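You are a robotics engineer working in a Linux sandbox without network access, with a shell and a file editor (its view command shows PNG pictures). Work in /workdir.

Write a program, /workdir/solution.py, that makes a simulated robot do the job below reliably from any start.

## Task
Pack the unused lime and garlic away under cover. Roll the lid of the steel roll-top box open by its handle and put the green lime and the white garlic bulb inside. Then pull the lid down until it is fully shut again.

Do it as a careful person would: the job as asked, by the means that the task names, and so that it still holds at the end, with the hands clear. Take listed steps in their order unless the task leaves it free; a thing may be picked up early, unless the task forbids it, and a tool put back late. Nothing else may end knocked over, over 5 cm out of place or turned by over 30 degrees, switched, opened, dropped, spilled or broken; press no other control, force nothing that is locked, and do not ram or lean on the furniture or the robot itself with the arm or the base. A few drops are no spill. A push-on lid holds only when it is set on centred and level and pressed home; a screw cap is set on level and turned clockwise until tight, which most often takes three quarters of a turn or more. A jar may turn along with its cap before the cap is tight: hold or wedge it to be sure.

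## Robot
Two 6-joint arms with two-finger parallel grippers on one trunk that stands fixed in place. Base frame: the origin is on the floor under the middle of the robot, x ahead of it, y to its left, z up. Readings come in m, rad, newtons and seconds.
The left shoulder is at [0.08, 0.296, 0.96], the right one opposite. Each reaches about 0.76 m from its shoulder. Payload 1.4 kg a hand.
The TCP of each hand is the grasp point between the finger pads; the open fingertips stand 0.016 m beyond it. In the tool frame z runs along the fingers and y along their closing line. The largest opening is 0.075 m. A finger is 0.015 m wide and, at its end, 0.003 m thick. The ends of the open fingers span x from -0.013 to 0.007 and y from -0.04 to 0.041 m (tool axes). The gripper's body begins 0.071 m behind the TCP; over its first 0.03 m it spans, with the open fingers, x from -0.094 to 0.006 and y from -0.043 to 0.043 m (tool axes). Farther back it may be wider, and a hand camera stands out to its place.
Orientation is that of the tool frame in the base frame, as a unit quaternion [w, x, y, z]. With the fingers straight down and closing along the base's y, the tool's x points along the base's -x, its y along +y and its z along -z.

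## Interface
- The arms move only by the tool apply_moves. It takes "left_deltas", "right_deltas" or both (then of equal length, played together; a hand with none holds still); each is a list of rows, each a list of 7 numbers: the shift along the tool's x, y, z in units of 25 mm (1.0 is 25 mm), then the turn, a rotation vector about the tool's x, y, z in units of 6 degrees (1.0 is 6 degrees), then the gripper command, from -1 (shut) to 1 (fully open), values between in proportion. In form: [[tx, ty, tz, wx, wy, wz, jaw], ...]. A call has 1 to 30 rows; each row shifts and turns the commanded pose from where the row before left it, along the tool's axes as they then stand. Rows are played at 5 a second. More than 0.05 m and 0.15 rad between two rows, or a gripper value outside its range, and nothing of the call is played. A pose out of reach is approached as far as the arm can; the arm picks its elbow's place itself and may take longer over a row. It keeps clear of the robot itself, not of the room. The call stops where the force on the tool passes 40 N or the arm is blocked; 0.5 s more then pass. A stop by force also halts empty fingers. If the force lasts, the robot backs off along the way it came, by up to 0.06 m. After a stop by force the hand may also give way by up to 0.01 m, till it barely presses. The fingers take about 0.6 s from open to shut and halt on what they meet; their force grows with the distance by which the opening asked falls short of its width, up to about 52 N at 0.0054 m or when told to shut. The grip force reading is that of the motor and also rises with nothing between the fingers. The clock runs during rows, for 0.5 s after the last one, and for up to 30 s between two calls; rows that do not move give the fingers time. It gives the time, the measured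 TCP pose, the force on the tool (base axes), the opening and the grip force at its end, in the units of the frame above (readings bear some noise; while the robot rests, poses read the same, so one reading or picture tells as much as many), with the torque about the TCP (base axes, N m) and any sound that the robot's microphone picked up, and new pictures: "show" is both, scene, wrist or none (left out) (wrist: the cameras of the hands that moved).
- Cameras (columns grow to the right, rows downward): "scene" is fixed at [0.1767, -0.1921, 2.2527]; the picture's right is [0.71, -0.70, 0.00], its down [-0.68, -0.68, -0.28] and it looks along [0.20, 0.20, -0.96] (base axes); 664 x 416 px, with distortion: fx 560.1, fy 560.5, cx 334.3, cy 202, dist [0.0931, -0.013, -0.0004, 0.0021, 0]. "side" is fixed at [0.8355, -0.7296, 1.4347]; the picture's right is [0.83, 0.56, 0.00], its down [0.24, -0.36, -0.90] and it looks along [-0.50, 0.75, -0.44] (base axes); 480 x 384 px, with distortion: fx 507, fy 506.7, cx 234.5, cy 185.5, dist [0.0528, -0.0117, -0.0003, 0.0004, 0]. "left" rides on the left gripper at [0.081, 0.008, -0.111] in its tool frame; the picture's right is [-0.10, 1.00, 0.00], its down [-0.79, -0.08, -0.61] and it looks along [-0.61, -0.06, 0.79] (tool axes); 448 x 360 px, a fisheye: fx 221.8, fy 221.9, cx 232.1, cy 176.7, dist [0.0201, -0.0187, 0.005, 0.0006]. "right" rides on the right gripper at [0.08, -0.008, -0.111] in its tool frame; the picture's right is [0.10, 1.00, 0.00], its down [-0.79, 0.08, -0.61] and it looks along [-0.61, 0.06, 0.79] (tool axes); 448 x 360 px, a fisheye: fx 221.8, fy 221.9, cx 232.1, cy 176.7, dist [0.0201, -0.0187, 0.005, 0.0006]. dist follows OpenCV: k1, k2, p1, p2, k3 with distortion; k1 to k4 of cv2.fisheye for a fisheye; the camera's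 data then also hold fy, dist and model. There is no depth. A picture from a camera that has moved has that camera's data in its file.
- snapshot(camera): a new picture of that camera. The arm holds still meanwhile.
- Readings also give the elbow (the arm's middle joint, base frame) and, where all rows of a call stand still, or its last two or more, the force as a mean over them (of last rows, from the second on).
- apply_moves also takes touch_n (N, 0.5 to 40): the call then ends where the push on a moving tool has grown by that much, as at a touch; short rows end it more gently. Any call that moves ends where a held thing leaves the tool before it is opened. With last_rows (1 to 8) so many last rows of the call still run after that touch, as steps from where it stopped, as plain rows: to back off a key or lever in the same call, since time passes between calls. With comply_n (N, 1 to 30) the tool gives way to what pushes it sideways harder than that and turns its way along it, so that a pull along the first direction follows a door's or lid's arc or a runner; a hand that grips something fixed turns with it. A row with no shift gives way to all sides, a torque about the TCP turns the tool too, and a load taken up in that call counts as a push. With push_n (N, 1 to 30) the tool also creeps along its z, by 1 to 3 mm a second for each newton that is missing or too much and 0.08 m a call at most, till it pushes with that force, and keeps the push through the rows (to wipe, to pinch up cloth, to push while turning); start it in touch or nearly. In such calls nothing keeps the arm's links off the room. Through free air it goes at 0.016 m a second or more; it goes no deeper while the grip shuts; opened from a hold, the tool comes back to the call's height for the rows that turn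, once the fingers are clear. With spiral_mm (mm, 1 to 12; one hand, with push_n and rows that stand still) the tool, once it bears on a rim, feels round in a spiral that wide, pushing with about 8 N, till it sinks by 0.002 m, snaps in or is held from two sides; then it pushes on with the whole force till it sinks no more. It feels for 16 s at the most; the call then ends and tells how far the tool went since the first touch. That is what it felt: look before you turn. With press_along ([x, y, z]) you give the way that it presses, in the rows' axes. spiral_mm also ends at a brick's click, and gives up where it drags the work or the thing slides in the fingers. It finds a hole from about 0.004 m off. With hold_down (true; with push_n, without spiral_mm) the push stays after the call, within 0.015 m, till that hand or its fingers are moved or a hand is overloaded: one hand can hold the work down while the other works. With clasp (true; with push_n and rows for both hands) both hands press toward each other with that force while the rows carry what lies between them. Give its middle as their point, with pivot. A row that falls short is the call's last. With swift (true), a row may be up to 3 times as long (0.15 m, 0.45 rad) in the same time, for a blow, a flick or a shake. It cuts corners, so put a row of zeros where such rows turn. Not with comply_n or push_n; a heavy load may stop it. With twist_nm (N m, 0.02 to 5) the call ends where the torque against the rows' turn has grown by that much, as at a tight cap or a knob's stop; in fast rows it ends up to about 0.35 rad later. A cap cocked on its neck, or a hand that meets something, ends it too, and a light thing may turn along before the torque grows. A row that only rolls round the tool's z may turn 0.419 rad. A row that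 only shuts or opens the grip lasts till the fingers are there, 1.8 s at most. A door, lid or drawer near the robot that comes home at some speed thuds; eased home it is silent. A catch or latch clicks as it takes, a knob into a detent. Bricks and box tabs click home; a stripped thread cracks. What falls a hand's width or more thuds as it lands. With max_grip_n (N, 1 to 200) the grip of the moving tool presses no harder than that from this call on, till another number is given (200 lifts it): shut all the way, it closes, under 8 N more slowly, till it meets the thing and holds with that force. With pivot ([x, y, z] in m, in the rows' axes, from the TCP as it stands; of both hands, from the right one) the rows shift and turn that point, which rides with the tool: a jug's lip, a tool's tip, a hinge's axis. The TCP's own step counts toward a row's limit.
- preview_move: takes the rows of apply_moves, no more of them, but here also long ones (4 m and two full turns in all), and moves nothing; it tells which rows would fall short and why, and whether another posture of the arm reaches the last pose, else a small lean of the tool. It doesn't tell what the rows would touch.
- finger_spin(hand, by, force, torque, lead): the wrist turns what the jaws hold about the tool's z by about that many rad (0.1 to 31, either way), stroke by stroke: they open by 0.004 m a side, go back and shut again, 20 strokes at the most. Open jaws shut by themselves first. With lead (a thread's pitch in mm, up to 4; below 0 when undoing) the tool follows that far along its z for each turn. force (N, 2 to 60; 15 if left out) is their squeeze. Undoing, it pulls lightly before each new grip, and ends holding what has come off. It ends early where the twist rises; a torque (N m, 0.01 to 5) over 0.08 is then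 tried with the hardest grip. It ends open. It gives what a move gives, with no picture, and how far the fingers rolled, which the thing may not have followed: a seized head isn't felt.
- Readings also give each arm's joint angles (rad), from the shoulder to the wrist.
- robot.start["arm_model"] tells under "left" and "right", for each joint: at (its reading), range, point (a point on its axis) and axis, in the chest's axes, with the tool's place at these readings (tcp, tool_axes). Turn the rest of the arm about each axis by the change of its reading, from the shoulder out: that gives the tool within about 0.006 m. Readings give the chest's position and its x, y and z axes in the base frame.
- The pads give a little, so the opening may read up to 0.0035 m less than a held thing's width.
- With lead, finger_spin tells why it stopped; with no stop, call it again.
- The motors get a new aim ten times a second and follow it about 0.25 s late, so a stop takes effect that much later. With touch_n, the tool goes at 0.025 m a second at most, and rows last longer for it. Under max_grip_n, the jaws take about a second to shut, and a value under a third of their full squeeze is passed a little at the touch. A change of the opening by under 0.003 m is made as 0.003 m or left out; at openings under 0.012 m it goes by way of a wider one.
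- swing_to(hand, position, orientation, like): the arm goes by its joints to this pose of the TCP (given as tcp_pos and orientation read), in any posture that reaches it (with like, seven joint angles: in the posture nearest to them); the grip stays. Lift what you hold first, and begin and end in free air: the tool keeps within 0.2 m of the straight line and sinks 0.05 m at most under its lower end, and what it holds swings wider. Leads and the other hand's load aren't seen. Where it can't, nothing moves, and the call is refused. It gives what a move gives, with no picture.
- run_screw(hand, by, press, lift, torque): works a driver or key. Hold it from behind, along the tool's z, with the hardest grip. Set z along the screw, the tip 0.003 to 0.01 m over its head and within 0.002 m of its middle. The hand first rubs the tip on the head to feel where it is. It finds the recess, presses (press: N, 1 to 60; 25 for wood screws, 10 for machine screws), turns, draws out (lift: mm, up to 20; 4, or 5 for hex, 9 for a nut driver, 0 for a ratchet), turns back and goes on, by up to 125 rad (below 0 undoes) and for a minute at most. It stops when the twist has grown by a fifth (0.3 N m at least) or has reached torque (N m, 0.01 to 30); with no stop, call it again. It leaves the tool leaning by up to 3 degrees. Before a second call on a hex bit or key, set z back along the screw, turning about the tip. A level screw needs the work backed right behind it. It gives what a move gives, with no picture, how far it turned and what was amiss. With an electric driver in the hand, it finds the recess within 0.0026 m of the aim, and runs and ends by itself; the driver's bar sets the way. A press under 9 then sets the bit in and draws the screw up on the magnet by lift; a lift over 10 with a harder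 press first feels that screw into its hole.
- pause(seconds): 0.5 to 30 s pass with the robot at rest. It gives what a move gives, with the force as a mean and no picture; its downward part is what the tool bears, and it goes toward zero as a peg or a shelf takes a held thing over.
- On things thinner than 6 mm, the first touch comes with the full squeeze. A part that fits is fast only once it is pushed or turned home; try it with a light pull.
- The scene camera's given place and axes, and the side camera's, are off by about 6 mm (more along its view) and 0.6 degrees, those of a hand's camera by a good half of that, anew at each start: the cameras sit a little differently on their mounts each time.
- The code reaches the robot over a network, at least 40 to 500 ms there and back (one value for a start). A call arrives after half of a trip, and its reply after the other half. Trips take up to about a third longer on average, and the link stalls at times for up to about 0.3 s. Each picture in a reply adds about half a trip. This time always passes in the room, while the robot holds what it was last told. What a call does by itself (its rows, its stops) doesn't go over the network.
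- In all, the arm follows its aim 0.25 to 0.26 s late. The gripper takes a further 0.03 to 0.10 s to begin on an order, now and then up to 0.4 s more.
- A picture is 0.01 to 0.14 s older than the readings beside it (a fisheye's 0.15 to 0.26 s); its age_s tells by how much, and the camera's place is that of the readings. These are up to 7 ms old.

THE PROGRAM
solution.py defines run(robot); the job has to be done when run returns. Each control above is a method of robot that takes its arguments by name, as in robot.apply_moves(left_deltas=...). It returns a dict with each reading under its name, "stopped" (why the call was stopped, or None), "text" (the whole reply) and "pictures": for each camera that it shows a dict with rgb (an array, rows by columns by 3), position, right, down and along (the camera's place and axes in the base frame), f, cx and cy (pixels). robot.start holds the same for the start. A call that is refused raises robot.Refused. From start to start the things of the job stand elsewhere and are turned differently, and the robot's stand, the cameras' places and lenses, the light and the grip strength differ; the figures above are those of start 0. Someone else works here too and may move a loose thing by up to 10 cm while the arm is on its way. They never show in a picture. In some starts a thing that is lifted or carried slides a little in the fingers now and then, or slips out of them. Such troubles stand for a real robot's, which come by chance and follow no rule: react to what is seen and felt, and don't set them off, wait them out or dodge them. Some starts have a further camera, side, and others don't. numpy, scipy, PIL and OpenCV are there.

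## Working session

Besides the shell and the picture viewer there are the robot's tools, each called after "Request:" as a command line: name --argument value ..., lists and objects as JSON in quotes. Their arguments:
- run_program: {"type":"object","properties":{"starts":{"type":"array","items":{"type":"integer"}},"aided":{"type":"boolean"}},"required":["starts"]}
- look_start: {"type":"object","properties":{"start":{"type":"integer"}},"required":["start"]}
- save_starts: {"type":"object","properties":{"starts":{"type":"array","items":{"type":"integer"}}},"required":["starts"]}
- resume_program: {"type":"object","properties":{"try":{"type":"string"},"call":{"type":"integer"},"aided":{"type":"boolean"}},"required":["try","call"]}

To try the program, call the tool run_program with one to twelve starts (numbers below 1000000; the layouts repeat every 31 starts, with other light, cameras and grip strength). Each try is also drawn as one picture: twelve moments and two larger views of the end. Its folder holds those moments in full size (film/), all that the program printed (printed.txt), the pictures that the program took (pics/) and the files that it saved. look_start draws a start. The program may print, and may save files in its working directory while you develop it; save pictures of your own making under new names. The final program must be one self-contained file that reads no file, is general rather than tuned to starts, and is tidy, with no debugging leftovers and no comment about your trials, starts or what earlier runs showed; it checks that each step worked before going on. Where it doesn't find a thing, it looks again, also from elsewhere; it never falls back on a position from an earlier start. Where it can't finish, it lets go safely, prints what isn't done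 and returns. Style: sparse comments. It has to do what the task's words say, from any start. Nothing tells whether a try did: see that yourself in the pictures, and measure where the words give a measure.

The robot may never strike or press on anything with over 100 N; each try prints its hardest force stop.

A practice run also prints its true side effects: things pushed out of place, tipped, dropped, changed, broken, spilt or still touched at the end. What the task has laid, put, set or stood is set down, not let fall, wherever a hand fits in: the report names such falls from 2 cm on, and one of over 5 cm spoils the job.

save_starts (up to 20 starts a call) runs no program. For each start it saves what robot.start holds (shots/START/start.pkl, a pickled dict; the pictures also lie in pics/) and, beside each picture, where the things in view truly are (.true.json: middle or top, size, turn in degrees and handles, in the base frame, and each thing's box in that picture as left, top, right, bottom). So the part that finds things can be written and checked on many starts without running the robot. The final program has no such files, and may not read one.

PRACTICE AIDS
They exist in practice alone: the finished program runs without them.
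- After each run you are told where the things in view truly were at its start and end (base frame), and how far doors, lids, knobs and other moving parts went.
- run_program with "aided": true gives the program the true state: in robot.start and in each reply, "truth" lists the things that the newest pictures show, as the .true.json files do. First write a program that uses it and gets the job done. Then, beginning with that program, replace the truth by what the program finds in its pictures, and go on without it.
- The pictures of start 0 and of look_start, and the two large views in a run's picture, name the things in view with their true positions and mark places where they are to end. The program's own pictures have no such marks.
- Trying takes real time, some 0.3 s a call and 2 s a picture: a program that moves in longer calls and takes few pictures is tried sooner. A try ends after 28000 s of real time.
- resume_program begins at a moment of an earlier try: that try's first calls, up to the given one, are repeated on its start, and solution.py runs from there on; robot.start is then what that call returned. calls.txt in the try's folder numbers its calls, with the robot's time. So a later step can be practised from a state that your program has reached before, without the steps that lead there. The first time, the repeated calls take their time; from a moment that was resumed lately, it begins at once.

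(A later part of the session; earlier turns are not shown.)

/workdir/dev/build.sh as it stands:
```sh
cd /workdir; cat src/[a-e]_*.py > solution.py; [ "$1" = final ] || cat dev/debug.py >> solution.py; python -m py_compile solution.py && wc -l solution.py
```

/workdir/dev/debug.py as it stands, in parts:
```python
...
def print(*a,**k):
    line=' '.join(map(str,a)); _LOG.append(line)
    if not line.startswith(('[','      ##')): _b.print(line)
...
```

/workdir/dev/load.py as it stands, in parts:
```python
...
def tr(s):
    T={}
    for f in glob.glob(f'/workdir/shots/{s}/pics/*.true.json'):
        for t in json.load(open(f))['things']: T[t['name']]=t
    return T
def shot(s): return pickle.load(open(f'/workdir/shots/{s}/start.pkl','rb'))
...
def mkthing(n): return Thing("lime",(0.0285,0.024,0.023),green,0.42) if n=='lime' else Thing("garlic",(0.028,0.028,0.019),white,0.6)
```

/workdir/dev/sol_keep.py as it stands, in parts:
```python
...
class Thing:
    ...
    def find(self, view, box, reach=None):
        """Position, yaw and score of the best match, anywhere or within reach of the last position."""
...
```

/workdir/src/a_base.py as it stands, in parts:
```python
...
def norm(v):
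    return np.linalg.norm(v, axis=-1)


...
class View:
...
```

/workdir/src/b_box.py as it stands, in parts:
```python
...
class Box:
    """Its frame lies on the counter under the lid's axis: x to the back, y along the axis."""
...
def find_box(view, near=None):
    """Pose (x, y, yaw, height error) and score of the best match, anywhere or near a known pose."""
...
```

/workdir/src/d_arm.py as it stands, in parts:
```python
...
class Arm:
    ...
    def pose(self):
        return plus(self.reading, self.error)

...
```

```bash
cd /workdir; sed -n 400,780p solution.py
```

```text
    field, busy = view.edge_field(sigma), blur(np.float32(np.abs(view.edges())), sigma)
    handle, beside, lip = (box.world(np.array(edges)) for edges in zip(*map(Box.lid_edges, angles)))
    posts = handle[:, np.r_[:5, -5:0]]
    aligned = view.edge_support(field, posts).mean(1) + view.edge_support(field, lip).mean(1)
    return aligned + 1.5 * (density(handle[:, 5:-5]) + density(posts)) - density(beside)

# The lime and the garlic

def green(view):
    """How green each pixel is, and a map that steps up by about one at the rim of a green thing."""
    r, g, b = np.moveaxis(blur(view.rgb, 0.7) + 4, -1, 0)
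    likeness = ramp(np.log(g / r), -0.15, 0.0) * ramp(np.log(g / b), 0.2, 0.5) * ramp(g, 15, 30)
    return likeness, likeness + np.minimum(np.log(g * g / (r * b)), 0.9) / 0.7


def white(view):
    rgb = blur(view.rgb, 1.2 if view.fisheye else 0.7) + 8
    return ramp(rgb.min(2) / rgb.max(2), 0.45, 0.6) * ramp(rgb.mean(2), 40, 70), np.log(rgb[..., 2]) / 0.33


class Thing:
    """An ellipsoid of one colour that lies on the counter or on the box's floor."""

    def __init__(self, name, radii, colour, sure):
        self.name, self.radii, self.colour, self.sure = name, np.array(radii), colour, sure
        self.pos, self.yaw = None, 0.0

    def distance(self, points):
        return norm(points - self.pos) - self.radii[0]

    def solids(self):
        return [self.pos + (self.radii[0] + 0.005) * AROUND]

    def grasp(self, axes):
        return self.pos - 0.003 * unit(axes[..., 2] * (1, 1, 0)), axes

    def outline(self, view, centres, yaws, n):
        """Middles of the silhouettes and the spokes from there to their rims."""
        shape = turn(Z, yaws) * self.radii
        eye = np.einsum("nij,ni->nj", shape, view.origin - centres) / self.radii ** 2
        far = np.maximum(norm(eye), 1.2)[:, None]
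        across = unit(np.cross(eye, (0.03, 0.02, 1)))
        down = np.cross(unit(eye), across)
        angles = np.arange(n)[:, None] * 2 * np.pi / n
        ring = (across[:, None] * np.cos(angles) + down[:, None] * np.sin(angles)) * np.sqrt(1 - far ** -2)[..., None]
        return centres + np.einsum("nij,nj->ni", shape, unit(eye) / far), ring @ shape.transpose(0, 2, 1)

    def scorer(self, view, box, n, gap):
        """Scores places given as x, y and yaw."""
        likeness, relief = (np.float32(image) for image in self.colour(view))

        def score(places):
            centres = box.grip_points(places) + (self.radii[2] - GRIP_HEIGHT) * Z
            middle, spokes = self.outline(view, centres, places[:, 2], n)
            core, inner, outer = (view.project(middle[:, None] + k * spokes) for k in (0.45, 1 - gap, 1 + gap))
            seen = sample(view.free, inner) * sample(view.free, outer)
            steps = seen * np.tanh(sample(relief, inner) - sample(relief, outer))
            weakest = (steps + 0.7 * (1 - seen)).reshape(len(places), 4, -1).mean(2).min(1)
            rim = 0.7 * steps.sum(1) / np.maximum(seen.sum(1), 0.7 * n) + 0.3 * weakest
            return rim * sample(likeness * view.free, core).mean(1)

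        return score

    def find(self, view, box, reach=None):
        """Position, yaw and score of the best match, anywhere or within reach of the last position."""
        if reach is None:
            places = lattice(np.arange(0.25, 0.85, 0.006), np.arange(-0.52, 0.52, 0.006), [0])
        else:
            span = np.arange(-reach, reach + 0.001, 0.004)
            places = lattice(self.pos[0] + span, self.pos[1] + span, [self.yaw])
        room = box.distance(box.grip_points(places), handle=False) > 0.5 * self.radii[2]
        room &= ~box.on_floor(places) | (box.lid > 30 * DEG)
        values = np.where(room, self.scorer(view, box, 12, 0.25)(places), -1)
        medium, fine, found = self.scorer(view, box, 32, 0.15), self.scorer(view, box, 48, 0.08), []
        for _ in range(3):
            seed = places[values.argmax()].copy()
            values[norm(places[:, :2] - seed[:2]) < 0.025] = -1
            yaws = np.arange(0, np.pi, 0.5) if self.radii[0] > self.radii[1] else [0]
            best = max((climb(fine, climb(medium, np.r_[seed[:2], a], (0.003, 0.003, 0), 1)[0], (0.002, 0.002, 0.2), 3)
                        for a in yaws), key=lambda f: f[1])[0]
            found.append((box.grip_points(best), best[2], medium(best[None])[0]))
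        return max(found, key=lambda f: f[2])


class Bowl:
    RADIUS, HEIGHT = 0.075, 0.068

    def __init__(self, xy):
        self.xy = xy

    @classmethod
    def find_all(cls, view):
        rgb = view.rgb + 8
        pale = np.float32(ramp(rgb.min(2) / rgb.max(2), 0.5, 0.72) * ramp(rgb.mean(2), 70, 130)) * view.free
        field = view.edge_field(1.2)
        angles = np.arange(32)[:, None] * np.pi / 16 + (-0.01, 0.01)
        rim = cls.RADIUS * np.stack([np.cos(angles), np.sin(angles), 0 * angles], -1)
        tops = lattice(np.arange(0.3, 0.8, 0.005), np.arange(-0.6, 0.6, 0.005), [COUNTER + cls.HEIGHT])
        inner = view.project(tops[:, None] + 0.8 * rim[::2, 0])
        seen = np.maximum(sample(view.free, inner).mean(1), 0.35)
        filled = np.flatnonzero(sample(pale, inner).mean(1) > 0.75 * seen)
        scores = np.array([view.edge_support(field, tops[i] + rim).mean() / seen[i] for i in filled])
        bowls = []
        for top in tops[filled[np.argsort(-scores)[:np.sum(scores > 0.3)]]]:
            if all(norm(top[:2] - bowl.xy) > 2 * cls.RADIUS for bowl in bowls):
                bowls.append(cls(top[:2]))
        return bowls

    def distance(self, points):
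        return meet(norm(points[..., :2] - self.xy) - self.RADIUS, points[..., 2] - COUNTER - self.HEIGHT)

    def solids(self):
        return [np.r_[self.xy, COUNTER + self.HEIGHT / 2] + (self.RADIUS + 0.01) * AROUND]


# The arms

class Chain:
    """An arm's kinematics in the angles yaw, lift, elbow, wrist pitch, wrist yaw and roll."""

    def __init__(self, model, chest):
        points, axes = np.array(model["point"]) + chest, np.array(model["axis"])
        wrist = points[6] + axes[6] * ((points[5] - points[6]) @ axes[6])
        tcp, tool = np.array(model["tcp"]) + chest, rot(rotvec(np.array(model["tool_axes"]).T))
        self.base = np.r_[points[0, :2], points[1, 2]]
        self.links = norm(np.diff([self.base, points[1], points[3], points[4], wrist], axis=0))
        self.offset = (tcp - wrist) @ tool
        moving = [0, 1, 3, 4, 5, 6]
        self.limits = np.array(model["range"])[moving]
        self.limits[1:5] += (self.solve(tcp, tool) - np.array(model["at"])[moving])[1:5, None]
        self.limits[2, 0] = 0.15

    def solve(self, p, R):
        stub, upper, fore, link = self.links
        w = p - R @ self.offset - self.base
        yaw = np.arctan2(w[..., 1], w[..., 0])
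        M = turn(Z, -yaw) @ R
        pitch = np.arctan2(M[..., 0, 2], M[..., 2, 2]) % (2 * np.pi)
        r, h = norm(w[..., :2]) - stub - link * np.sin(pitch), w[..., 2] - link * np.cos(pitch)
        elbow = np.arccos(np.clip((r * r + h * h - upper ** 2 - fore ** 2) / (2 * upper * fore), -1, 1))
        lift = np.arctan2(r, h) - np.arctan2(fore * np.sin(elbow), upper + fore * np.cos(elbow))
        return np.stack([yaw, lift, elbow, pitch - lift - elbow, np.arcsin(np.clip(-M[..., 1, 2], -1, 1)),
                         np.arctan2(M[..., 1, 0], M[..., 1, 1])], -1)

    def slack(self, q):
        return np.minimum(q - self.limits[:, 0], self.limits[:, 1] - q).min(-1)

    def forward(self, q):
        """The tool's pose, the joints from shoulder to wrist, and the wrist yaw's axis."""
        R = turn(Z, q[..., 0])
        joints = [self.base + self.links[0] * R[..., 0]]
        for i in (1, 2, 3):
            R = R @ turn(Y, q[..., i])
            joints.append(joints[-1] + self.links[i] * R[..., 2])
        tool = R @ turn(X, q[..., 4]) @ turn(Z, q[..., 5])
        return (joints[-1] + tool @ self.offset, tool), joints, R[..., 0]

    def torques(self, q, force):
        (p, R), joints, yaw_axis = self.forward(q)
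        across = turn(Z, q[0])[:, 1]
        axes = [Z, across, across, across, yaw_axis, R[:, 2]]
        return np.cross(axes, p - np.array([self.base, *joints, joints[-1]])) @ force


class Arm:
    """Poses are (position, axes) in the scene's frame, except for reading and command."""
    STIFFNESS = np.array([80, 80, 80, 10, 10, 10])
    FOLDED, LOOKOUT = np.array([-0.45, 1.7, 1.25]), np.array([-0.3, 1.35, 1.55])
    TIP_BALLS, GRIPPER_BALLS = 4, 16

    def __init__(self, robot, side):
        self.robot, self.side, self.sign = robot, side, 1 if side == "left" else -1
        self.chain = Chain(robot.start["arm_model"][side], np.array(robot.start["chest position"]))
        self.reply = robot.start
        self.command, self.opening = self.reading, min(self.width, MAX_OPENING)
        self.error = self.lag = np.zeros(3), np.eye(3)

    @property
    def reading(self):
        quaternion = np.roll(self.reply[self.side + "_orientation"], -1)
        return np.array(self.reply[self.side + "_tcp_pos"]), Rotation.from_quat(quaternion).as_matrix()

    @property
    def width(self):
        return self.reply[self.side + "_width"]

    @property
    def torque(self):
        return np.array(self.reply[self.side + "_torque"])

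    @property
    def pose(self):
        return plus(self.reading, self.error)

    @property
    def goal(self):
        return plus(plus(self.command, self.lag), self.error)

    @property
    def rest(self):
        return self.pose_at(np.r_[0.7 * self.sign, self.FOLDED, 0, 0])

    def angles(self, pose):
        return self.chain.solve(*minus(pose, self.error))

    def pose_at(self, q):
        return plus(self.chain.forward(q)[0], self.error)

    def sweep(self, corners):
        """Poses on the way through these joint angles."""
        legs = [np.linspace(a, b, 2 + int(np.abs(b - a).max() / 0.06))[1:] for a, b in zip(corners, corners[1:])]
        return list(zip(*self.pose_at(np.vstack(legs))))

    def balls(self, pose, opening):
        """Centres and radii of spheres that cover fingers, hand, camera, wrist and arm."""
        h = opening / 2
        half = [(-0.003, h + 0.001, 0.008, 0.009), (-0.008, h + 0.003, -0.012, 0.012),
                (-0.015, h + 0.007, -0.035, 0.017)]
        half += [(x, h + 0.012, -0.062, 0.017) for x in (-0.01, -0.043, -0.077)]
        half += [(x, 0.022, -0.085, 0.028) for x in (-0.02, -0.068)]
        hand = [(x, way * y, z, r) for x, y, z, r in half for way in (1, -1)]
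        hand = np.array(hand + [(-0.043, 0, -0.125, 0.032), (0.03, 0, -0.123, 0.015), (0.09, 0, -0.121, 0.02)])
        _, (shoulder, elbow, bend, wrist), yaw_axis = self.chain.forward(self.angles(pose))
        limbs = [wrist, wrist + 0.062 * yaw_axis, *np.linspace(bend, elbow, 6), *np.linspace(elbow, shoulder, 5)[1:]]
        centres = [pose[0][..., None, :] + hand[:, :3] @ np.swapaxes(pose[1], -1, -2),
                   np.stack(limbs, -2) + self.error[0]]
        return np.concatenate(centres, -2), np.r_[hand[:, 3], 0.032, np.full(len(limbs) - 1, 0.04)]

    def solids(self, count=None, margin=0.006):
        centres, radii = self.balls(self.pose, self.width)
        return (centres[:, None] + (radii[:, None, None] + margin) * AROUND)[:count]

    def play(self, commands, still=2, **options):
        """Send commanded poses as rows. False if the robot stopped short."""
        path = [self.command, *through(self.command, *commands, step=0.03, angle=0.12)]
        path += path[-1:] * still
        jaw = 2 * self.opening / MAX_OPENING - 1
        rows = [np.r_[(goal - p) @ R / 0.025, rotvec(R.T @ axes) / (6 * DEG), jaw].round(7).tolist()
                for (p, R), (goal, axes) in zip(path, path[1:])]
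        for i in range(0, len(rows), 30):
            self.reply = self.robot.apply_moves(**{self.side + "_deltas": rows[i:i + 30]}, **options)
            self.command = path[min(i + 30, len(rows))]
            if self.reply["stopped"]:
                self.command, self.lag = self.reading, (np.zeros(3), np.eye(3))
                return False
        return True

    def follow(self, poses):
        return self.play([minus(minus(pose, self.error), self.lag) for pose in poses])

    def move(self, *poses, step=0.012):
        return self.follow(through(self.goal, *poses, step=step))

    def trim(self):
        """Take the way that the tool trails its command into account from here on."""
        (p, R), (aim, axes) = self.reading, self.command
        self.lag = p - aim, R @ axes.T

    def settle(self, pose, tolerance=0.004):
        """Go to a pose in free air and make up for what the soft joints leave over."""
        for _ in range(3):
            if not self.move(pose):
                return False
            if norm(self.pose[0] - pose[0]) > 0.03:
                return False
            self.trim()
            if norm(self.pose[0] - pose[0]) < tolerance:
                break
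        return True

    def push(self, pose, force, step):
        """Aim past a pose by as much as the soft joints need to give this force there."""
        q = self.angles(pose)
        aim = self.chain.forward(q + self.chain.torques(q, force) / self.STIFFNESS)[0]
        self.lag = np.zeros(3), np.eye(3)
        return self.play(through(self.command, aim, step=step))

    def unload(self):
        self.lag = np.zeros(3), np.eye(3)
        self.play([self.reading])

    def grip(self, force):
        self.opening = 0.0
        self.play([], still=8, max_grip_n=force)

    def holds(self, least, most):
        return self.opening == 0 and least < self.width < most

    def release(self, opening):
        self.opening = opening
        self.play([], still=5)

    def look(self):
        view = View(self.robot.snapshot(camera=self.side)["pictures"][self.side])
        return view.corrected(self.reading[0], self.error).without(self.solids(self.GRIPPER_BALLS, 0.0))

    def locate(self, counter, clutter):
        """Look, correct the hand's pose by the counter's grain where that matches, and give the view."""
        view, centre = self.look(), self.pose[0]
        change = counter.register(view.without(clutter), centre, (0.02, 0.08))
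        if change is None:
            return view
        self.error = plus(self.error, change)
        return view.corrected(centre, change)


# The job

class Job:
    BAR_WIDTHS, BAR_OPENING, BAR_GRIP, BINDING = (0.0025, 0.014), 0.036, 30, 1.3
    THING_WIDTHS, THING_GRIP = (0.03, 0.068), 15
    LIFT, DOORSTEP, DEEP_ENOUGH = 0.028, -0.225, -0.125
    SHUT, COUNTER_IN_SIGHT, OPEN_ENOUGH = 2 * DEG, 52 * DEG, 56 * DEG

    def __init__(self, robot):
        self.robot = robot
        self.arms = [Arm(robot, "left"), Arm(robot, "right")]
        self.things = [Thing("lime", (0.0285, 0.024, 0.023), green, 0.42),
                       Thing("garlic", (0.028, 0.028, 0.019), white, 0.6)]
        self.box, self.counter, self.bowls, self.height_error = None, None, [], 0.0
        self.lid_arm, self.held_error, self.bar_offset = None, None, np.zeros(3)
        self.misses = []

    # Looking

    def obstacles(self, *ignored):
        found = [self.box, *self.bowls, *(thing for thing in self.things if thing.pos is not None)]
        return [obstacle for obstacle in found if obstacle is not None and obstacle not in ignored]

    def clutter(self):
        return [solid for obstacle in self.obstacles() for solid in obstacle.solids()]

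    def scene(self):
        view = View(self.robot.snapshot(camera="scene")["pictures"]["scene"])
        view.origin[2] -= self.height_error
        return view.without([solid for arm in self.arms for solid in arm.solids()])

    def other_views(self):
        """New pictures of the counter, first from the scene camera and then from the hands."""
        yield self.scene()
        for heading in (-0.45, 0.15):
            for arm in self.arms:
                self.travel(arm, arm.pose_at(np.r_[heading * arm.sign, Arm.LOOKOUT, 0, 0]))
                view = self.locate(arm)
                self.park(arm)
                yield view

    def survey(self):
        view = self.scene()
        pose, score = find_box(view)
        if score > Box.SURE:
            self.box, self.height_error = Box(pose), pose[3]
            view.origin[2] -= self.height_error
        self.counter = Counter(view.without(self.clutter()))
        if self.box is None:
            found = (find_box(other) for other in self.other_views())
            self.box = next((Box(pose) for pose, score in found if score > Box.SURE), None)
        if self.box is None:
            raise Unfinished("the box was not found")
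        self.watch_things(view)

    def watch_box(self):
        """Look where the box stands now, and give the picture."""
        view = self.scene()
        pose, score = find_box(view, self.box.pose)
        if score > 0.7 * Box.SURE:
            self.box = Box(pose, self.box.lid)
        return view

    def see_lid(self, scene, close_up):
        """The lid's angle, roughly by both pictures and finely by the close one. A lid stays put or falls shut."""
        angles = np.arange(0, Box.OPEN, DEG)
        far, near = (lid_support(view, self.box, angles) for view in (scene, close_up))
        likely = np.maximum(np.exp(-((angles - self.box.lid) / (15 * DEG)) ** 2), angles == 0)
        rough = angles[np.argmax(far + near + 0.5 * likely)]
        return angles[np.where(np.abs(angles - rough) < 3.5 * DEG, near + 0.1 * far, -np.inf).argmax()]

    def locate(self, arm):
        return arm.locate(self.counter, self.clutter())

    def spot(self, thing, view, reach=None):
```

```bash
cd /workdir; sed -n 780,1145p solution.py
```

```text
    def spot(self, thing, view, reach=None):
        """Look for a thing within reach of where it was, or anywhere, which takes a better match."""
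        if reach and thing.pos is None:
            return False
        pos, yaw, score = thing.find(view, self.box, reach)
        found = score > thing.sure + (0 if reach else 0.12)
        if found:
            thing.pos, thing.yaw = pos, yaw
        return found

    def watch_things(self, scene, close_up=None):
        self.bowls = Bowl.find_all(scene.without(self.box.solids())) or self.bowls
        for thing in self.things:
            seen = close_up is not None and self.spot(thing, close_up, 0.05)
            if not (self.spot(thing, scene) or self.spot(thing, scene, 0.02) or seen):
                self.search(thing)

    def search(self, thing):
        """A thing that was deep in the box and shows nowhere else is still in there."""
        found = any(self.spot(thing, view) for view in self.other_views())
        if not found and not self.is_packed(thing):
            thing.pos = None

    # Moving through free air

    def clearance(self, arm, pose, opening, *targets):
        """Least gap between the arm and all but its targets. Joints near their stops count as a small gap."""
        centres, radii = arm.balls(pose, opening)
        height = centres[..., 2] - COUNTER - (Box.FLOOR * self.box.on_floor(centres) if self.box else 0)
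        height[..., -1] = 1
        if targets:
            height[..., :Arm.TIP_BALLS] += 0.03
        gaps = np.min([height, *(obstacle.distance(centres) for obstacle in self.obstacles(*targets))], 0) - radii
        return np.minimum(gaps.min(-1), 0.15 * arm.chain.slack(arm.angles(pose)))

    def travel(self, arm, goal, opening=None):
        """Go by the joints, folding the arm on the way where that keeps it clear."""
        def cost(path):
            gaps = self.clearance(arm, stacked(path), max(arm.opening, arm.width))
            return np.sum(np.maximum(0.035 - gaps, 0) ** 2) + 1e-5 * len(path)

        arm.opening = arm.opening if opening is None else opening
        for _ in range(3):
            start, end = arm.angles(arm.goal), arm.angles(goal)
            out, back = (np.r_[q[0], Arm.FOLDED, q[4:]] for q in (start, end))
            if arm.follow(min((arm.sweep([start, *via, end]) for via in ([], [out], [back], [out, back])), key=cost)):
                return
            arm.move(backed(arm.pose, 0.03, 0.02))
        raise Unfinished(f"the {arm.side} arm is blocked")

    def park(self, arm):
        if norm(arm.goal[0] - arm.rest[0]) > 0.03:
            self.travel(arm, arm.rest)

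    def raise_hands(self):
        for arm in self.arms:
            p, R = arm.pose
            for z in np.arange(COUNTER + 0.12, p[2] + 0.01, -0.01):
                lifted = np.r_[p[:2], z], R
                if arm.chain.slack(arm.angles(lifted)) > 0.05:
                    arm.move(lifted, step=0.025)
                    break
            arm.follow(arm.sweep([arm.angles(arm.goal), arm.angles(arm.rest)]))

    # The lid

    def handle_grasp(self, arm, lid):
        """The bar lies flat between the pads, so it can turn there. The hand is as steep as its reach allows."""
        p = self.box.bar(lid, 0.015 * arm.sign) + self.bar_offset
        R = pointing(self.box.yaw, np.arange(45, -20, -0.5) * DEG, arm.sign * np.pi / 2)
        return p, R[np.minimum(arm.angles((p, R))[:, 2], 0.55).argmax()]

    def widest(self, arm):
        """The widest lid angle short of the stop that this arm reaches."""
        angles = np.arange(Box.OPEN - 3 * DEG, 0, -DEG)
        return next((lid for lid in angles if arm.chain.slack(arm.angles(self.handle_grasp(arm, lid))) > 0.3), 0.0)

    def choose_lid_arm(self):
        def merit(arm):
            widest = self.widest(arm)
            arc = [self.handle_grasp(arm, lid) for lid in np.linspace(0, widest, 5)]
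            gap = self.clearance(arm, stacked(arc + [backed(arc[0], 0.05)]), self.BAR_OPENING, self.box).min()
            return min(gap, 0.015) + 0.1 * widest - 0.05 * norm(arc[0][0] - arm.chain.base)

        return max(self.arms, key=merit)

    def reach_handle(self, depth):
        """Bring the open fingers round the bar: by feel if the hand left it there, else by sight."""
        arm, planned = self.lid_arm, self.handle_grasp(self.lid_arm, self.box.lid)
        arm.error = self.held_error or arm.error
        self.travel(arm, backed(planned, 0.09, 0.02), self.BAR_OPENING)
        if self.held_error is None:
            self.locate(arm)
        self.watch_box()
        grasp = self.handle_grasp(arm, self.box.lid)
        if norm(grasp[0] - planned[0]) > 0.02 or not arm.settle(backed(grasp, 0.045)):
            return False
        if self.held_error is None and self.box.lid < self.COUNTER_IN_SIGHT:
            self.locate(arm)
        return arm.settle(backed(grasp, 0.035)) and arm.settle(backed(grasp, -depth))

    def take_handle(self):
        """A grip on the shut lid tells how far off the bar is seen, so that the hand then reads the lid's angle."""
        for depth in (0, 0, 0, 0.007, -0.007, 0.012):
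            shut = self.box.lid == 0
            if shut:
                self.lid_arm, self.bar_offset = self.choose_lid_arm(), np.zeros(3)
            arm = self.lid_arm
            if self.reach_handle(depth):
                arm.grip(self.BAR_GRIP)
            if arm.holds(*self.BAR_WIDTHS):
                if shut:
                    across = arm.pose[1][:, 1]
                    self.bar_offset = across * (across @ (arm.pose[0] - self.box.bar(0, 0.015 * arm.sign)))
                return
            self.leave_handle()
        raise Unfinished("the handle could not be gripped")

    def leave_handle(self):
        """Let go, park and look at the lid. True if it has stayed where the hand last felt it."""
        arm = self.lid_arm
        self.held_error = arm.error if arm.holds(*self.BAR_WIDTHS) else None
        arm.unload()
        arm.release(self.BAR_OPENING)
        arm.move(backed(arm.pose, 0.05), backed(arm.pose, 0.09, 0.02))
        close_up = self.locate(arm)
        self.park(arm)
        seen = self.see_lid(self.watch_box(), close_up)
        if self.held_error is None or abs(seen - max(self.box.lid, 0)) > 3.5 * DEG:
            self.held_error, self.box.lid = None, seen if seen > 3.5 * DEG else 0.0
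        return self.held_error is not None

    def feel_lid(self, relocate=False):
        """The hand's error changes along the arc and would let the bar creep out of the fingers."""
        if relocate and 10 * DEG < self.box.lid < self.COUNTER_IN_SIGHT:
            self.locate(self.lid_arm)
        self.box.lid = self.box.lid_for(self.lid_arm.pose[0] - self.bar_offset)

    def roll(self, target, force):
        """One step along the lid's arc. Gives the force for the next step, or None if the grip is lost or binds."""
        arm, box = self.lid_arm, self.box
        way = np.sign(target - box.lid)
        tangent = unit(box.bar(target + way * DEG, 0) - box.bar(target, 0))
        moved = arm.push(self.handle_grasp(arm, target), force * tangent, 0.0015 if target < 3 * DEG else 0.006)
        self.feel_lid()
        if not (moved and arm.holds(*self.BAR_WIDTHS)) or abs(arm.torque @ box.axes[:, 1]) > self.BINDING:
            return None
        return np.clip(force + 0.5 * (way * (target - box.lid) / DEG - 1), 0, 12)

    def roll_open(self):
        """Roll up to the stop, or until the lid's rear edge meets something and the box begins to give way."""
        force, place, before, goal = 2.0, None, -np.inf, self.widest(self.lid_arm)
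        for step in range(30):
            watched, shift = self.box.lid > 50 * DEG, 0.0
            if watched:
                self.watch_box()
                place = self.box.corners() if place is None else place
                shift = norm(self.box.corners() - place).max()
            self.feel_lid(relocate=step % 2 == 1)
            slowing, before = self.box.lid - before < 1.5 * DEG, self.box.lid
            if before > goal - DEG or shift > (0.006 if slowing else 0.012):
                break
            force = self.roll(min(before + (3 if watched else 6) * DEG, goal), force)
            if force is None:
                break

    def roll_shut(self):
        """Roll down. True once a growing push no longer moves the lid."""
        force, stalls = 2.0, 0
        for step in range(50):
            self.feel_lid(relocate=step % 2 == 1)
            before = self.box.lid
            force = self.roll(before - np.clip(before / 3, 2.5 * DEG, 6 * DEG), force)
            stalls = stalls + 1 if self.box.lid > before - 0.25 * DEG else 0
            if force is None or stalls == 4:
                break
        return stalls == 4

    def open_lid(self):
        for _ in range(6):
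            self.take_handle()
            self.roll_open()
            self.leave_handle()
            if self.box.lid > self.OPEN_ENOUGH:
                return
        raise Unfinished("the lid does not open far enough")

    def shut_lid(self):
        for _ in range(6):
            self.take_handle()
            home = self.roll_shut()
            if self.leave_handle() and home:
                break

    # The lime and the garlic

    def is_packed(self, thing):
        if thing.pos is None:
            return False
        return self.box.on_floor(thing.pos) and self.box.local(thing.pos)[0] > self.DEEP_ENOUGH

    def loose(self):
        return [thing for thing in self.things if thing.pos is not None and not self.is_packed(thing)]

    def misses_at(self, thing):
        return [(arm, axes) for pos, arm, axes in self.misses if norm(pos - thing.pos) < 0.015]

    def plan_place(self, arm, thing):
        x, y, heading, pitch = lattice(np.arange(-0.115, -0.069, 0.005), np.arange(-0.1, 0.11, 0.025),
                                       np.arange(-36, 37, 12) * DEG, np.arange(38, 47, 4) * DEG).T
        pose = self.box.grip_points(self.box.world(np.c_[x, y, 0 * x])), pointing(self.box.yaw + heading, pitch)
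        gap = np.min([self.clearance(arm, backed(pose, *way), MAX_OPENING, thing)
                      for way in ((0, 0), (0, 0.005), (0.04, 0), (0.08, 0))], 0)
        side = np.sign(self.box.local(thing.pos)[1])
        cost = -np.minimum(gap, 0.018) + 0.35 * np.maximum(-0.08 - x, 0) + 0.04 * np.abs(y - 0.075 * side)
        cost += 0.003 * np.abs(arm.angles(pose)[:, 4]) - 0.005 * pitch
        best = cost.argmin()
        return cost[best], (pose[0][best], pose[1][best])

    def plan_grasp(self, arm, thing):
        bearing = np.arctan2(*(thing.pos - arm.chain.base)[1::-1])
        heading, pitch = lattice(bearing + np.arange(-72, 73, 6) * DEG, np.array([40, 44, 48, 54, 62, 72]) * DEG).T
        pose = thing.grasp(pointing(heading, pitch))
        gap = np.min([self.clearance(arm, backed(pose, *way), MAX_OPENING, thing)
                      for way in ((0, 0), (0, self.LIFT), (0.04, 0), (0.075, 0.03))], 0)
        cost = -np.minimum(gap, 0.025) + 0.005 * np.abs(heading - bearing) + 0.02 * np.abs(pitch - 47 * DEG)
        cost += 1.2 * (thing.radii[0] - thing.radii[1]) * np.sin(heading - thing.yaw) ** 2
        for tried, axes in self.misses_at(thing):
            if tried is arm:
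                cost += 0.003 + 0.004 * (pose[1][..., 2] @ axes[:, 2] > np.cos(12 * DEG))
        best = cost.argmin()
        return cost[best], pose[1][best]

    def plan_carry(self, arm, thing, grasp, place):
        """A low way over the counter and in through the box's front."""
        def at_depth(pose, x, direction, up):
            p = pose[0] + direction * (x - self.box.local(pose[0])[0]) / (direction @ self.box.axes[:, 0])
            return p + up * Z, pose[1]

        def cost(way):
            path = stacked(through(*way))
            gaps = self.clearance(arm, path, 2 * thing.radii[1], thing)
            for obstacle in self.obstacles(thing):
                gaps = np.minimum(gaps, obstacle.distance(path[0]) - thing.radii[0])
            tight = np.maximum(0.02 - gaps, 0)
            onto_floor = np.diff(self.box.on_floor(path[0])).any() and len(way) == 2
            return tight.max() + 0.05 * tight.sum() + 2e-5 * len(gaps) + onto_floor

        forward, inward = self.box.axes[:, 0], place[1][:, 2] * (1, 1, 0)
        start, end = backed(grasp, 0, self.LIFT), backed(place, 0, 0.008)
        inside, door = (at_depth(place, x, inward, self.LIFT - Box.FLOOR) for x in (-0.15, self.DOORSTEP))
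        clear = at_depth(start, min(self.box.local(grasp[0])[0], self.DOORSTEP - 0.01), forward, 0)
        vias = [[], [door], [clear, door], [clear, (clear[0], door[1]), door]]
        vias += [[backed(start, 0, 0.06), backed(clear, 0, 0.06), backed(door, 0, 0.06), door]]
        ways = [[start, end]] + [[start, *via, inside, end] for via in vias]
        return min(((cost(way), way) for way in ways), key=lambda option: option[0])

    def plan(self):
        """The thing to take next, the arm for it and the axes of the grasp."""
        options = []
        for thing in self.loose():
            for arm in self.arms:
                grasp_cost, axes = self.plan_grasp(arm, thing)
                place_cost, place = self.plan_place(arm, thing)
                carry_cost, _ = self.plan_carry(arm, thing, thing.grasp(axes), place)
                cost = grasp_cost + place_cost + carry_cost + 0.02 * norm(thing.pos - arm.chain.base)
                options.append((cost, thing, arm, axes))
        return min(options, key=lambda option: option[0])[1:]

    def pick(self, arm, thing, axes):
        """Close in and grip. After a miss by the hand's camera, go by the scene camera, and so in turn."""
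        planned, by_hand = thing.pos, len(self.misses_at(thing)) % 2 == 0
        self.travel(arm, backed(thing.grasp(axes), 0.075, 0.03), MAX_OPENING)
        for way in ((0.075, 0.03), (0.052, 0.004)):
            if not arm.settle(backed(thing.grasp(axes), *way)):
                return False
            view = self.locate(arm)
            if by_hand and not (self.spot(thing, view, 0.03) and norm(thing.pos - planned) < 0.015):
                return False
        if arm.settle(backed(thing.grasp(axes), 0.04)) and arm.settle(thing.grasp(axes)):
            arm.grip(self.THING_GRIP)
        return arm.holds(*self.THING_WIDTHS)

    def carry(self, arm, thing):
        """Take the thing into the box. False if it slips out or the way is blocked."""
        _, place = self.plan_place(arm, thing)
        _, way = self.plan_carry(arm, thing, arm.pose, place)
        legs = [leg for leg in (way[:1], way[1:-2], way[-2:-1], way[-1:]) if leg]
        arrived = all(arm.move(*leg) and arm.settle(leg[-1]) and arm.holds(*self.THING_WIDTHS) for leg in legs)
        if not arrived:
            arm.play([], still=5)
        thing.pos = self.box.grip_points(arm.pose[0])
        return arrived

    def set_down(self, arm):
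        """Lower until the ground holds the hand back."""
        rest = self.box.grip_points(arm.pose[0]), arm.pose[1]
        for depth in (0.014, 0.024, 0.034):
            if not arm.move(backed(rest, 0, -depth), step=0.005) or arm.pose[0][2] > arm.goal[0][2] + 0.008:
                break
        arm.unload()

    def let_go(self, arm):
        if arm.holds(*self.THING_WIDTHS):
            self.set_down(arm)
        if arm.width > self.BAR_WIDTHS[0]:
            arm.release(MAX_OPENING)
        arm.move(backed(arm.goal, 0.06), backed(arm.goal, 0.09, 0.01))

    def pack(self):
        self.watch_things(self.watch_box())
        for _ in range(16):
            if not self.loose():
                return
            thing, arm, axes = self.plan()
            attempt = thing.pos, arm, axes
            if not (self.pick(arm, thing, axes) and self.carry(arm, thing)):
                self.misses.append(attempt)
            self.let_go(arm)
            close_up = arm.look()
            self.park(arm)
            self.watch_things(self.watch_box(), close_up)
        if self.loose():
            raise Unfinished(f"the {self.loose()[0].name} could not be put in")

    def work(self):
        """A lid that won't shut is opened again, to clear what lies in its way."""
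        self.raise_hands()
        self.survey()
        for _ in range(3):
            self.open_lid()
            self.pack()
            self.shut_lid()
            if self.box.lid < self.SHUT:
                return

    def stand_down(self):
        for arm in self.arms:
            with contextlib.suppress(Unfinished, self.robot.Refused):
                if arm.holds(*self.BAR_WIDTHS) and arm is self.lid_arm:
                    self.leave_handle()
                elif arm.opening == 0:
                    self.let_go(arm)
                self.park(arm)

    def undone(self):
        left = [f"the {thing.name} " + ("was not found" if thing.pos is None else "is not in the box")
                for thing in self.things if not self.is_packed(thing)]
        if self.box is not None and self.box.lid > self.SHUT:
            left.append("the lid is not shut")
        return left


def run(robot):
    job = Job(robot)
    try:
        job.work()
    except (Unfinished, robot.Refused, ValueError) as reason:
        print(f"Stopped: {reason}.")
        job.stand_down()
    left = job.undone()
    print(f"Not done: {'; '.join(left)}." if left else "The lime and the garlic are in the box and its lid is shut.")
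```

```bash
cd /workdir; cat dev/load.py; tail -3 src/b_box.py | cat -A | tail -3; head -3 src/c_things.py; ls shots | tr '\n' ' '; cat shots/500/pics/*scene*.true.json | head -60; nproc
```

```text
import glob,pickle,json,time,sys
for f in sorted(glob.glob('/workdir/src/[a-e]_*.py')): exec(open(f).read())
np.set_printoptions(precision=4, suppress=True, linewidth=200)
def loadpic(f):
    p=json.load(open(f[:-4]+'.json'))
    p['rgb']=cv2.imread(f)[...,::-1].copy(); return p
def tr(s):
    T={}
    for f in glob.glob(f'/workdir/shots/{s}/pics/*.true.json'):
        for t in json.load(open(f))['things']: T[t['name']]=t
    return T
def shot(s): return pickle.load(open(f'/workdir/shots/{s}/start.pkl','rb'))
def mkview(d):
    v=View.__new__(View); v.__dict__.update(d); v.rgb=v.rgb.astype(np.float32); v.free=v.free.astype(np.float32); v.grey=np.log(v.rgb.mean(2)+12); return v
def dumps(pattern,kind):
    for f in sorted(glob.glob(f'/workdir/runs/{pattern}/dump.pkl')):
        for d in pickle.load(open(f,'rb')):
            if d['kind']==kind:
                d['run']=f.split('/')[-2]; d['view']=mkview(d['view']); d['box']=Box(*d['box']); yield d
def mkthing(n): return Thing("lime",(0.0285,0.024,0.023),green,0.42) if n=='lime' else Thing("garlic",(0.028,0.028,0.019),white,0.6)
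    aligned = view.edge_support(field, posts).mean(1) + view.edge_support(field, lip).mean(1)$
    return aligned + 1.5 * (density(handle[:, 5:-5]) + density(posts)) - density(beside)$
$
# The lime and the garlic

def green(view):
0 1 10 11 12 13 14 15 16 17 18 19 2 20 21 22 23 24 25 26 27 28 29 3 30 31 32 33 34 35 36 37 38 39 4 5 500 501 502 503 504 505 506 507 508 509 510 511 512 513 514 515 516 517 518 519 520 521 522 523 524 525 526 527 528 529 530 531 532 533 534 535 536 537 538 539 6 7 8 9 {"time_s": 0.0, "things": [{"name": "steel roll-top box lid", "centre": [0.565, -0.123, 1.026], "handles": [[0.474, -0.123, 0.963]], "moves": "turns", "axis": [0.0, 1.0, 0.0], "pivot": [0.675, -0.123, 0.92], "now": -0.0, "shut_open": [0.0, 78.0], "box": [244, 26, 451, 200]}, {"name": "lime", "centre": [0.47, 0.12, 0.933], "size": [0.059, 0.048, 0.046], "yaw": 138.0, "tilt": 0, "foot_top_z": [0.91, 0.956], "box": [247, 212, 273, 239]}, {"name": "garlic bulb", "centre": [0.442, -0.266, 0.936], "size": [0.056, 0.056, 0.052], "yaw": -171.0, "tilt": 3, "foot_top_z": [0.908, 0.964], "box": [428, 160, 449, 186]}, {"name": "prep bowl", "centre": [0.475, -0.42, 0.944], "size": [0.15, 0.148, 0.068], "yaw": 90.0, "tilt": 0, "foot_top_z": [0.91, 0.978], "box": [474, 88, 554, 162]}, {"name": "teaspoon", "centre": [0.595, -0.4, 0.917], "size": [0.14, 0.029, 0.014], "yaw": 94.0, "tilt": 0, "foot_top_z": [0.91, 0.924], "handles": [[0.596, -0.419, 0.917]], "box": [454, 77, 500, 104]}, {"name": "kitchen roll", "centre": [0.65, 0.32, 1.025], "size": [0.112, 0.112, 0.23], "yaw": 90.0, "tilt": 0, "foot_top_z": [0.91, 1.14], "box": [52, 108, 171, 207]}, {"name": "left pantry cupboard door", "centre": [0.395, 0.223, 0.51], "handles": [[0.362, 0.088, 0.747]], "moves": "turns", "axis": [0.0, 0.0, -1.0],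 "pivot": [0.386, 0.395, 0.509], "now": 0.0, "shut_open": [0.0, 108.0], "box": [237, 271, 321, 316]}, {"name": "steel roll-top box", "centre": [0.631, -0.123, 1.002], "size": [0.38, 0.262, 0.185], "yaw": -90.0, "tilt": 0, "foot_top_z": [0.91, 1.095], "box": [224, -14, 457, 204]}, {"name": "right pantry cupboard door", "centre": [0.395, -0.121, 0.51], "handles": [[0.362, 0.015, 0.747]], "moves": "turns", "axis": [0.0, 0.0, 1.0], "pivot": [0.386, -0.292, 0.509], "now": 0.0, "shut_open": [0.0, 108.0], "box": [316, 230, 429, 285]}]}2
```

```bash
cd /workdir; echo >> src/b_box.py; sh dev/build.sh final; cat > dev/t20.py <<'E'
exec(open('/workdir/dev/load.py').read())
for s in range(500,540):
    st=shot(s); T=tr(s); v=View(st['pictures']['scene'])
    t0=time.time(); pose,score=find_box(v)
    L=T['steel roll-top box lid']; piv=np.array(L['pivot']); h=np.array(L['handles'][0])
    yaw=np.arctan2(*(piv-h)[1::-1])
    box=Box(pose); v.origin[2]-=pose[3]
    out=f"{s} box {score:.2f} err {1000*(pose[:2]-piv[:2]).round(3)} yaw {np.degrees(pose[2]-yaw):.1f} h {pose[3]*1000:.0f}"
    for n,k in (('lime','lime'),('garlic','garlic bulb')):
        th=mkthing(n); p,y,sc=th.find(v,box)
        out+=f" | {n} {sc:.2f} "+(f"{1000*norm(p[:2]-T[k]['centre'][:2]):.0f}mm" if k in T else 'hidden')
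    print(out,flush=True)
E
python dev/t20.py
```

```text
1142 solution.py
500 box 0.52 err [  3. -10.] yaw 0.5 h 5 | lime 0.98 11mm | garlic 0.51 409mm
501 box 0.52 err [ 2. -5.] yaw 0.7 h 5 | lime 0.98 6mm | garlic 0.99 6mm
502 box 0.53 err [8. 0.] yaw -0.2 h -6 | lime 0.96 9mm | garlic 0.99 8mm
503 box 0.38 err [-14.  -0.] yaw 0.6 h 3 | lime 0.94 18mm | garlic 0.98 17mm
504 box 0.57 err [ 4. -7.] yaw -0.0 h -4 | lime 0.96 6mm | garlic 0.99 7mm
505 box 0.53 err [ 7. -6.] yaw 0.3 h 5 | lime 0.98 10mm | garlic 0.99 11mm
506 box 0.55 err [-6. 15.] yaw 0.0 h -2 | lime 0.97 19mm | garlic 0.99 17mm
507 box 0.49 err [4. 4.] yaw -0.2 h 6 | lime 0.97 7mm | garlic 0.99 8mm
508 box 0.53 err [-2. -3.] yaw -0.4 h 2 | lime 0.97 2mm | garlic 0.99 4mm
509 box 0.48 err [-3.  7.] yaw -0.1 h -2 | lime 0.96 8mm | garlic 0.99 9mm
510 box 0.44 err [17.  6.] yaw 0.3 h 14 | lime 0.84 16mm | garlic 1.00 18mm
511 box 0.57 err [-16.   3.] yaw 0.2 h -10 | lime 0.97 16mm | garlic 0.99 16mm
512 box 0.53 err [ -0. -12.] yaw -0.2 h 13 | lime 0.97 12mm | garlic 0.99 11mm
513 box 0.52 err [-3.  1.] yaw 0.1 h 14 | lime 0.96 4mm | garlic 1.00 5mm
514 box 0.54 err [16.  1.] yaw -0.8 h 5 | lime 0.79 19mm | garlic 0.99 16mm
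515 box 0.55 err [8. 9.] yaw 0.2 h -2 | lime 0.97 12mm | garlic 0.99 12mm
516 box 0.46 err [7. 2.] yaw -0.1 h -13 | lime 0.95 7mm | garlic 0.99 7mm
517 box 0.55 err [-8. -7.] yaw 0.1 h 4 | lime 0.97 10mm | garlic 0.99 11mm
518 box 0.59 err [-8.  8.] yaw 0.3 h 3 | lime 0.97 12mm | garlic 0.78 9mm
519 box 0.46 err [-12.  -3.] yaw -0.6 h 15 | lime 0.93 11mm | garlic 0.99 12mm
520 box 0.56 err [-3. -6.] yaw 0.5 h -10 | lime 0.97 9mm | garlic 0.99 8mm
521 box 0.56 err [-10.  -0.] yaw -0.1 h 4 | lime 0.97 8mm | garlic 0.99 12mm
522 box 0.46 err [2. 6.] yaw 0.1 h 0 | lime 0.97 8mm | garlic 1.00 6mm
523 box 0.49 err [5. 3.] yaw 0.2 h 9 | lime 0.97 5mm | garlic 0.99 7mm
524 box 0.54 err [-10.   2.] yaw 0.3 h 5 | lime 0.97 10mm | garlic 1.00 8mm
525 box 0.52 err [ 2. -4.] yaw -0.2 h 2 | lime 0.96 4mm | garlic 0.98 3mm
526 box 0.53 err [3. 3.] yaw 0.1 h 7 | lime 0.96 4mm | garlic 0.99 6mm
527 box 0.49 err [ 4. -3.] yaw -0.1 h -9 | lime 0.92 9mm | garlic 0.99 1mm
528 box 0.52 err [ 3. -4.] yaw -0.0 h -5 | lime 0.97 5mm | garlic 0.99 4mm
529 box 0.48 err [-6.  1.] yaw -0.6 h 0 | lime 0.96 6mm | garlic 0.99 9mm
530 box 0.58 err [-4. 11.] yaw 0.1 h -3 | lime 0.96 13mm | garlic 0.99 12mm
531 box 0.59 err [ -7. -10.] yaw -0.0 h 6 | lime 0.97 11mm | garlic 0.52 415mm
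532 box 0.52 err [7. 1.] yaw -0.1 h -2 | lime 0.98 7mm | garlic 0.99 8mm
533 box 0.45 err [ 4. -8.] yaw 0.3 h -6 | lime 0.96 9mm | garlic 0.99 8mm
534 box 0.48 err [18.  0.] yaw -0.1 h -4 | lime 0.97 17mm | garlic 0.99 17mm
535 box 0.51 err [ 7. 10.] yaw 0.6 h 13 | lime 0.98 9mm | garlic 0.99 13mm
536 box 0.51 err [-6. -4.] yaw -0.0 h -2 | lime 0.98 7mm | garlic 0.99 8mm
537 box 0.51 err [ 6. 16.] yaw -0.4 h -10 | lime 0.97 22mm | garlic 0.98 18mm
538 box 0.53 err [3. 2.] yaw 0.5 h 3 | lime 0.97 2mm | garlic 1.00 4mm
539 box 0.57 err [-0.  5.] yaw -0.4 h -1 | lime 0.97 7mm | garlic 0.99 8mm
```

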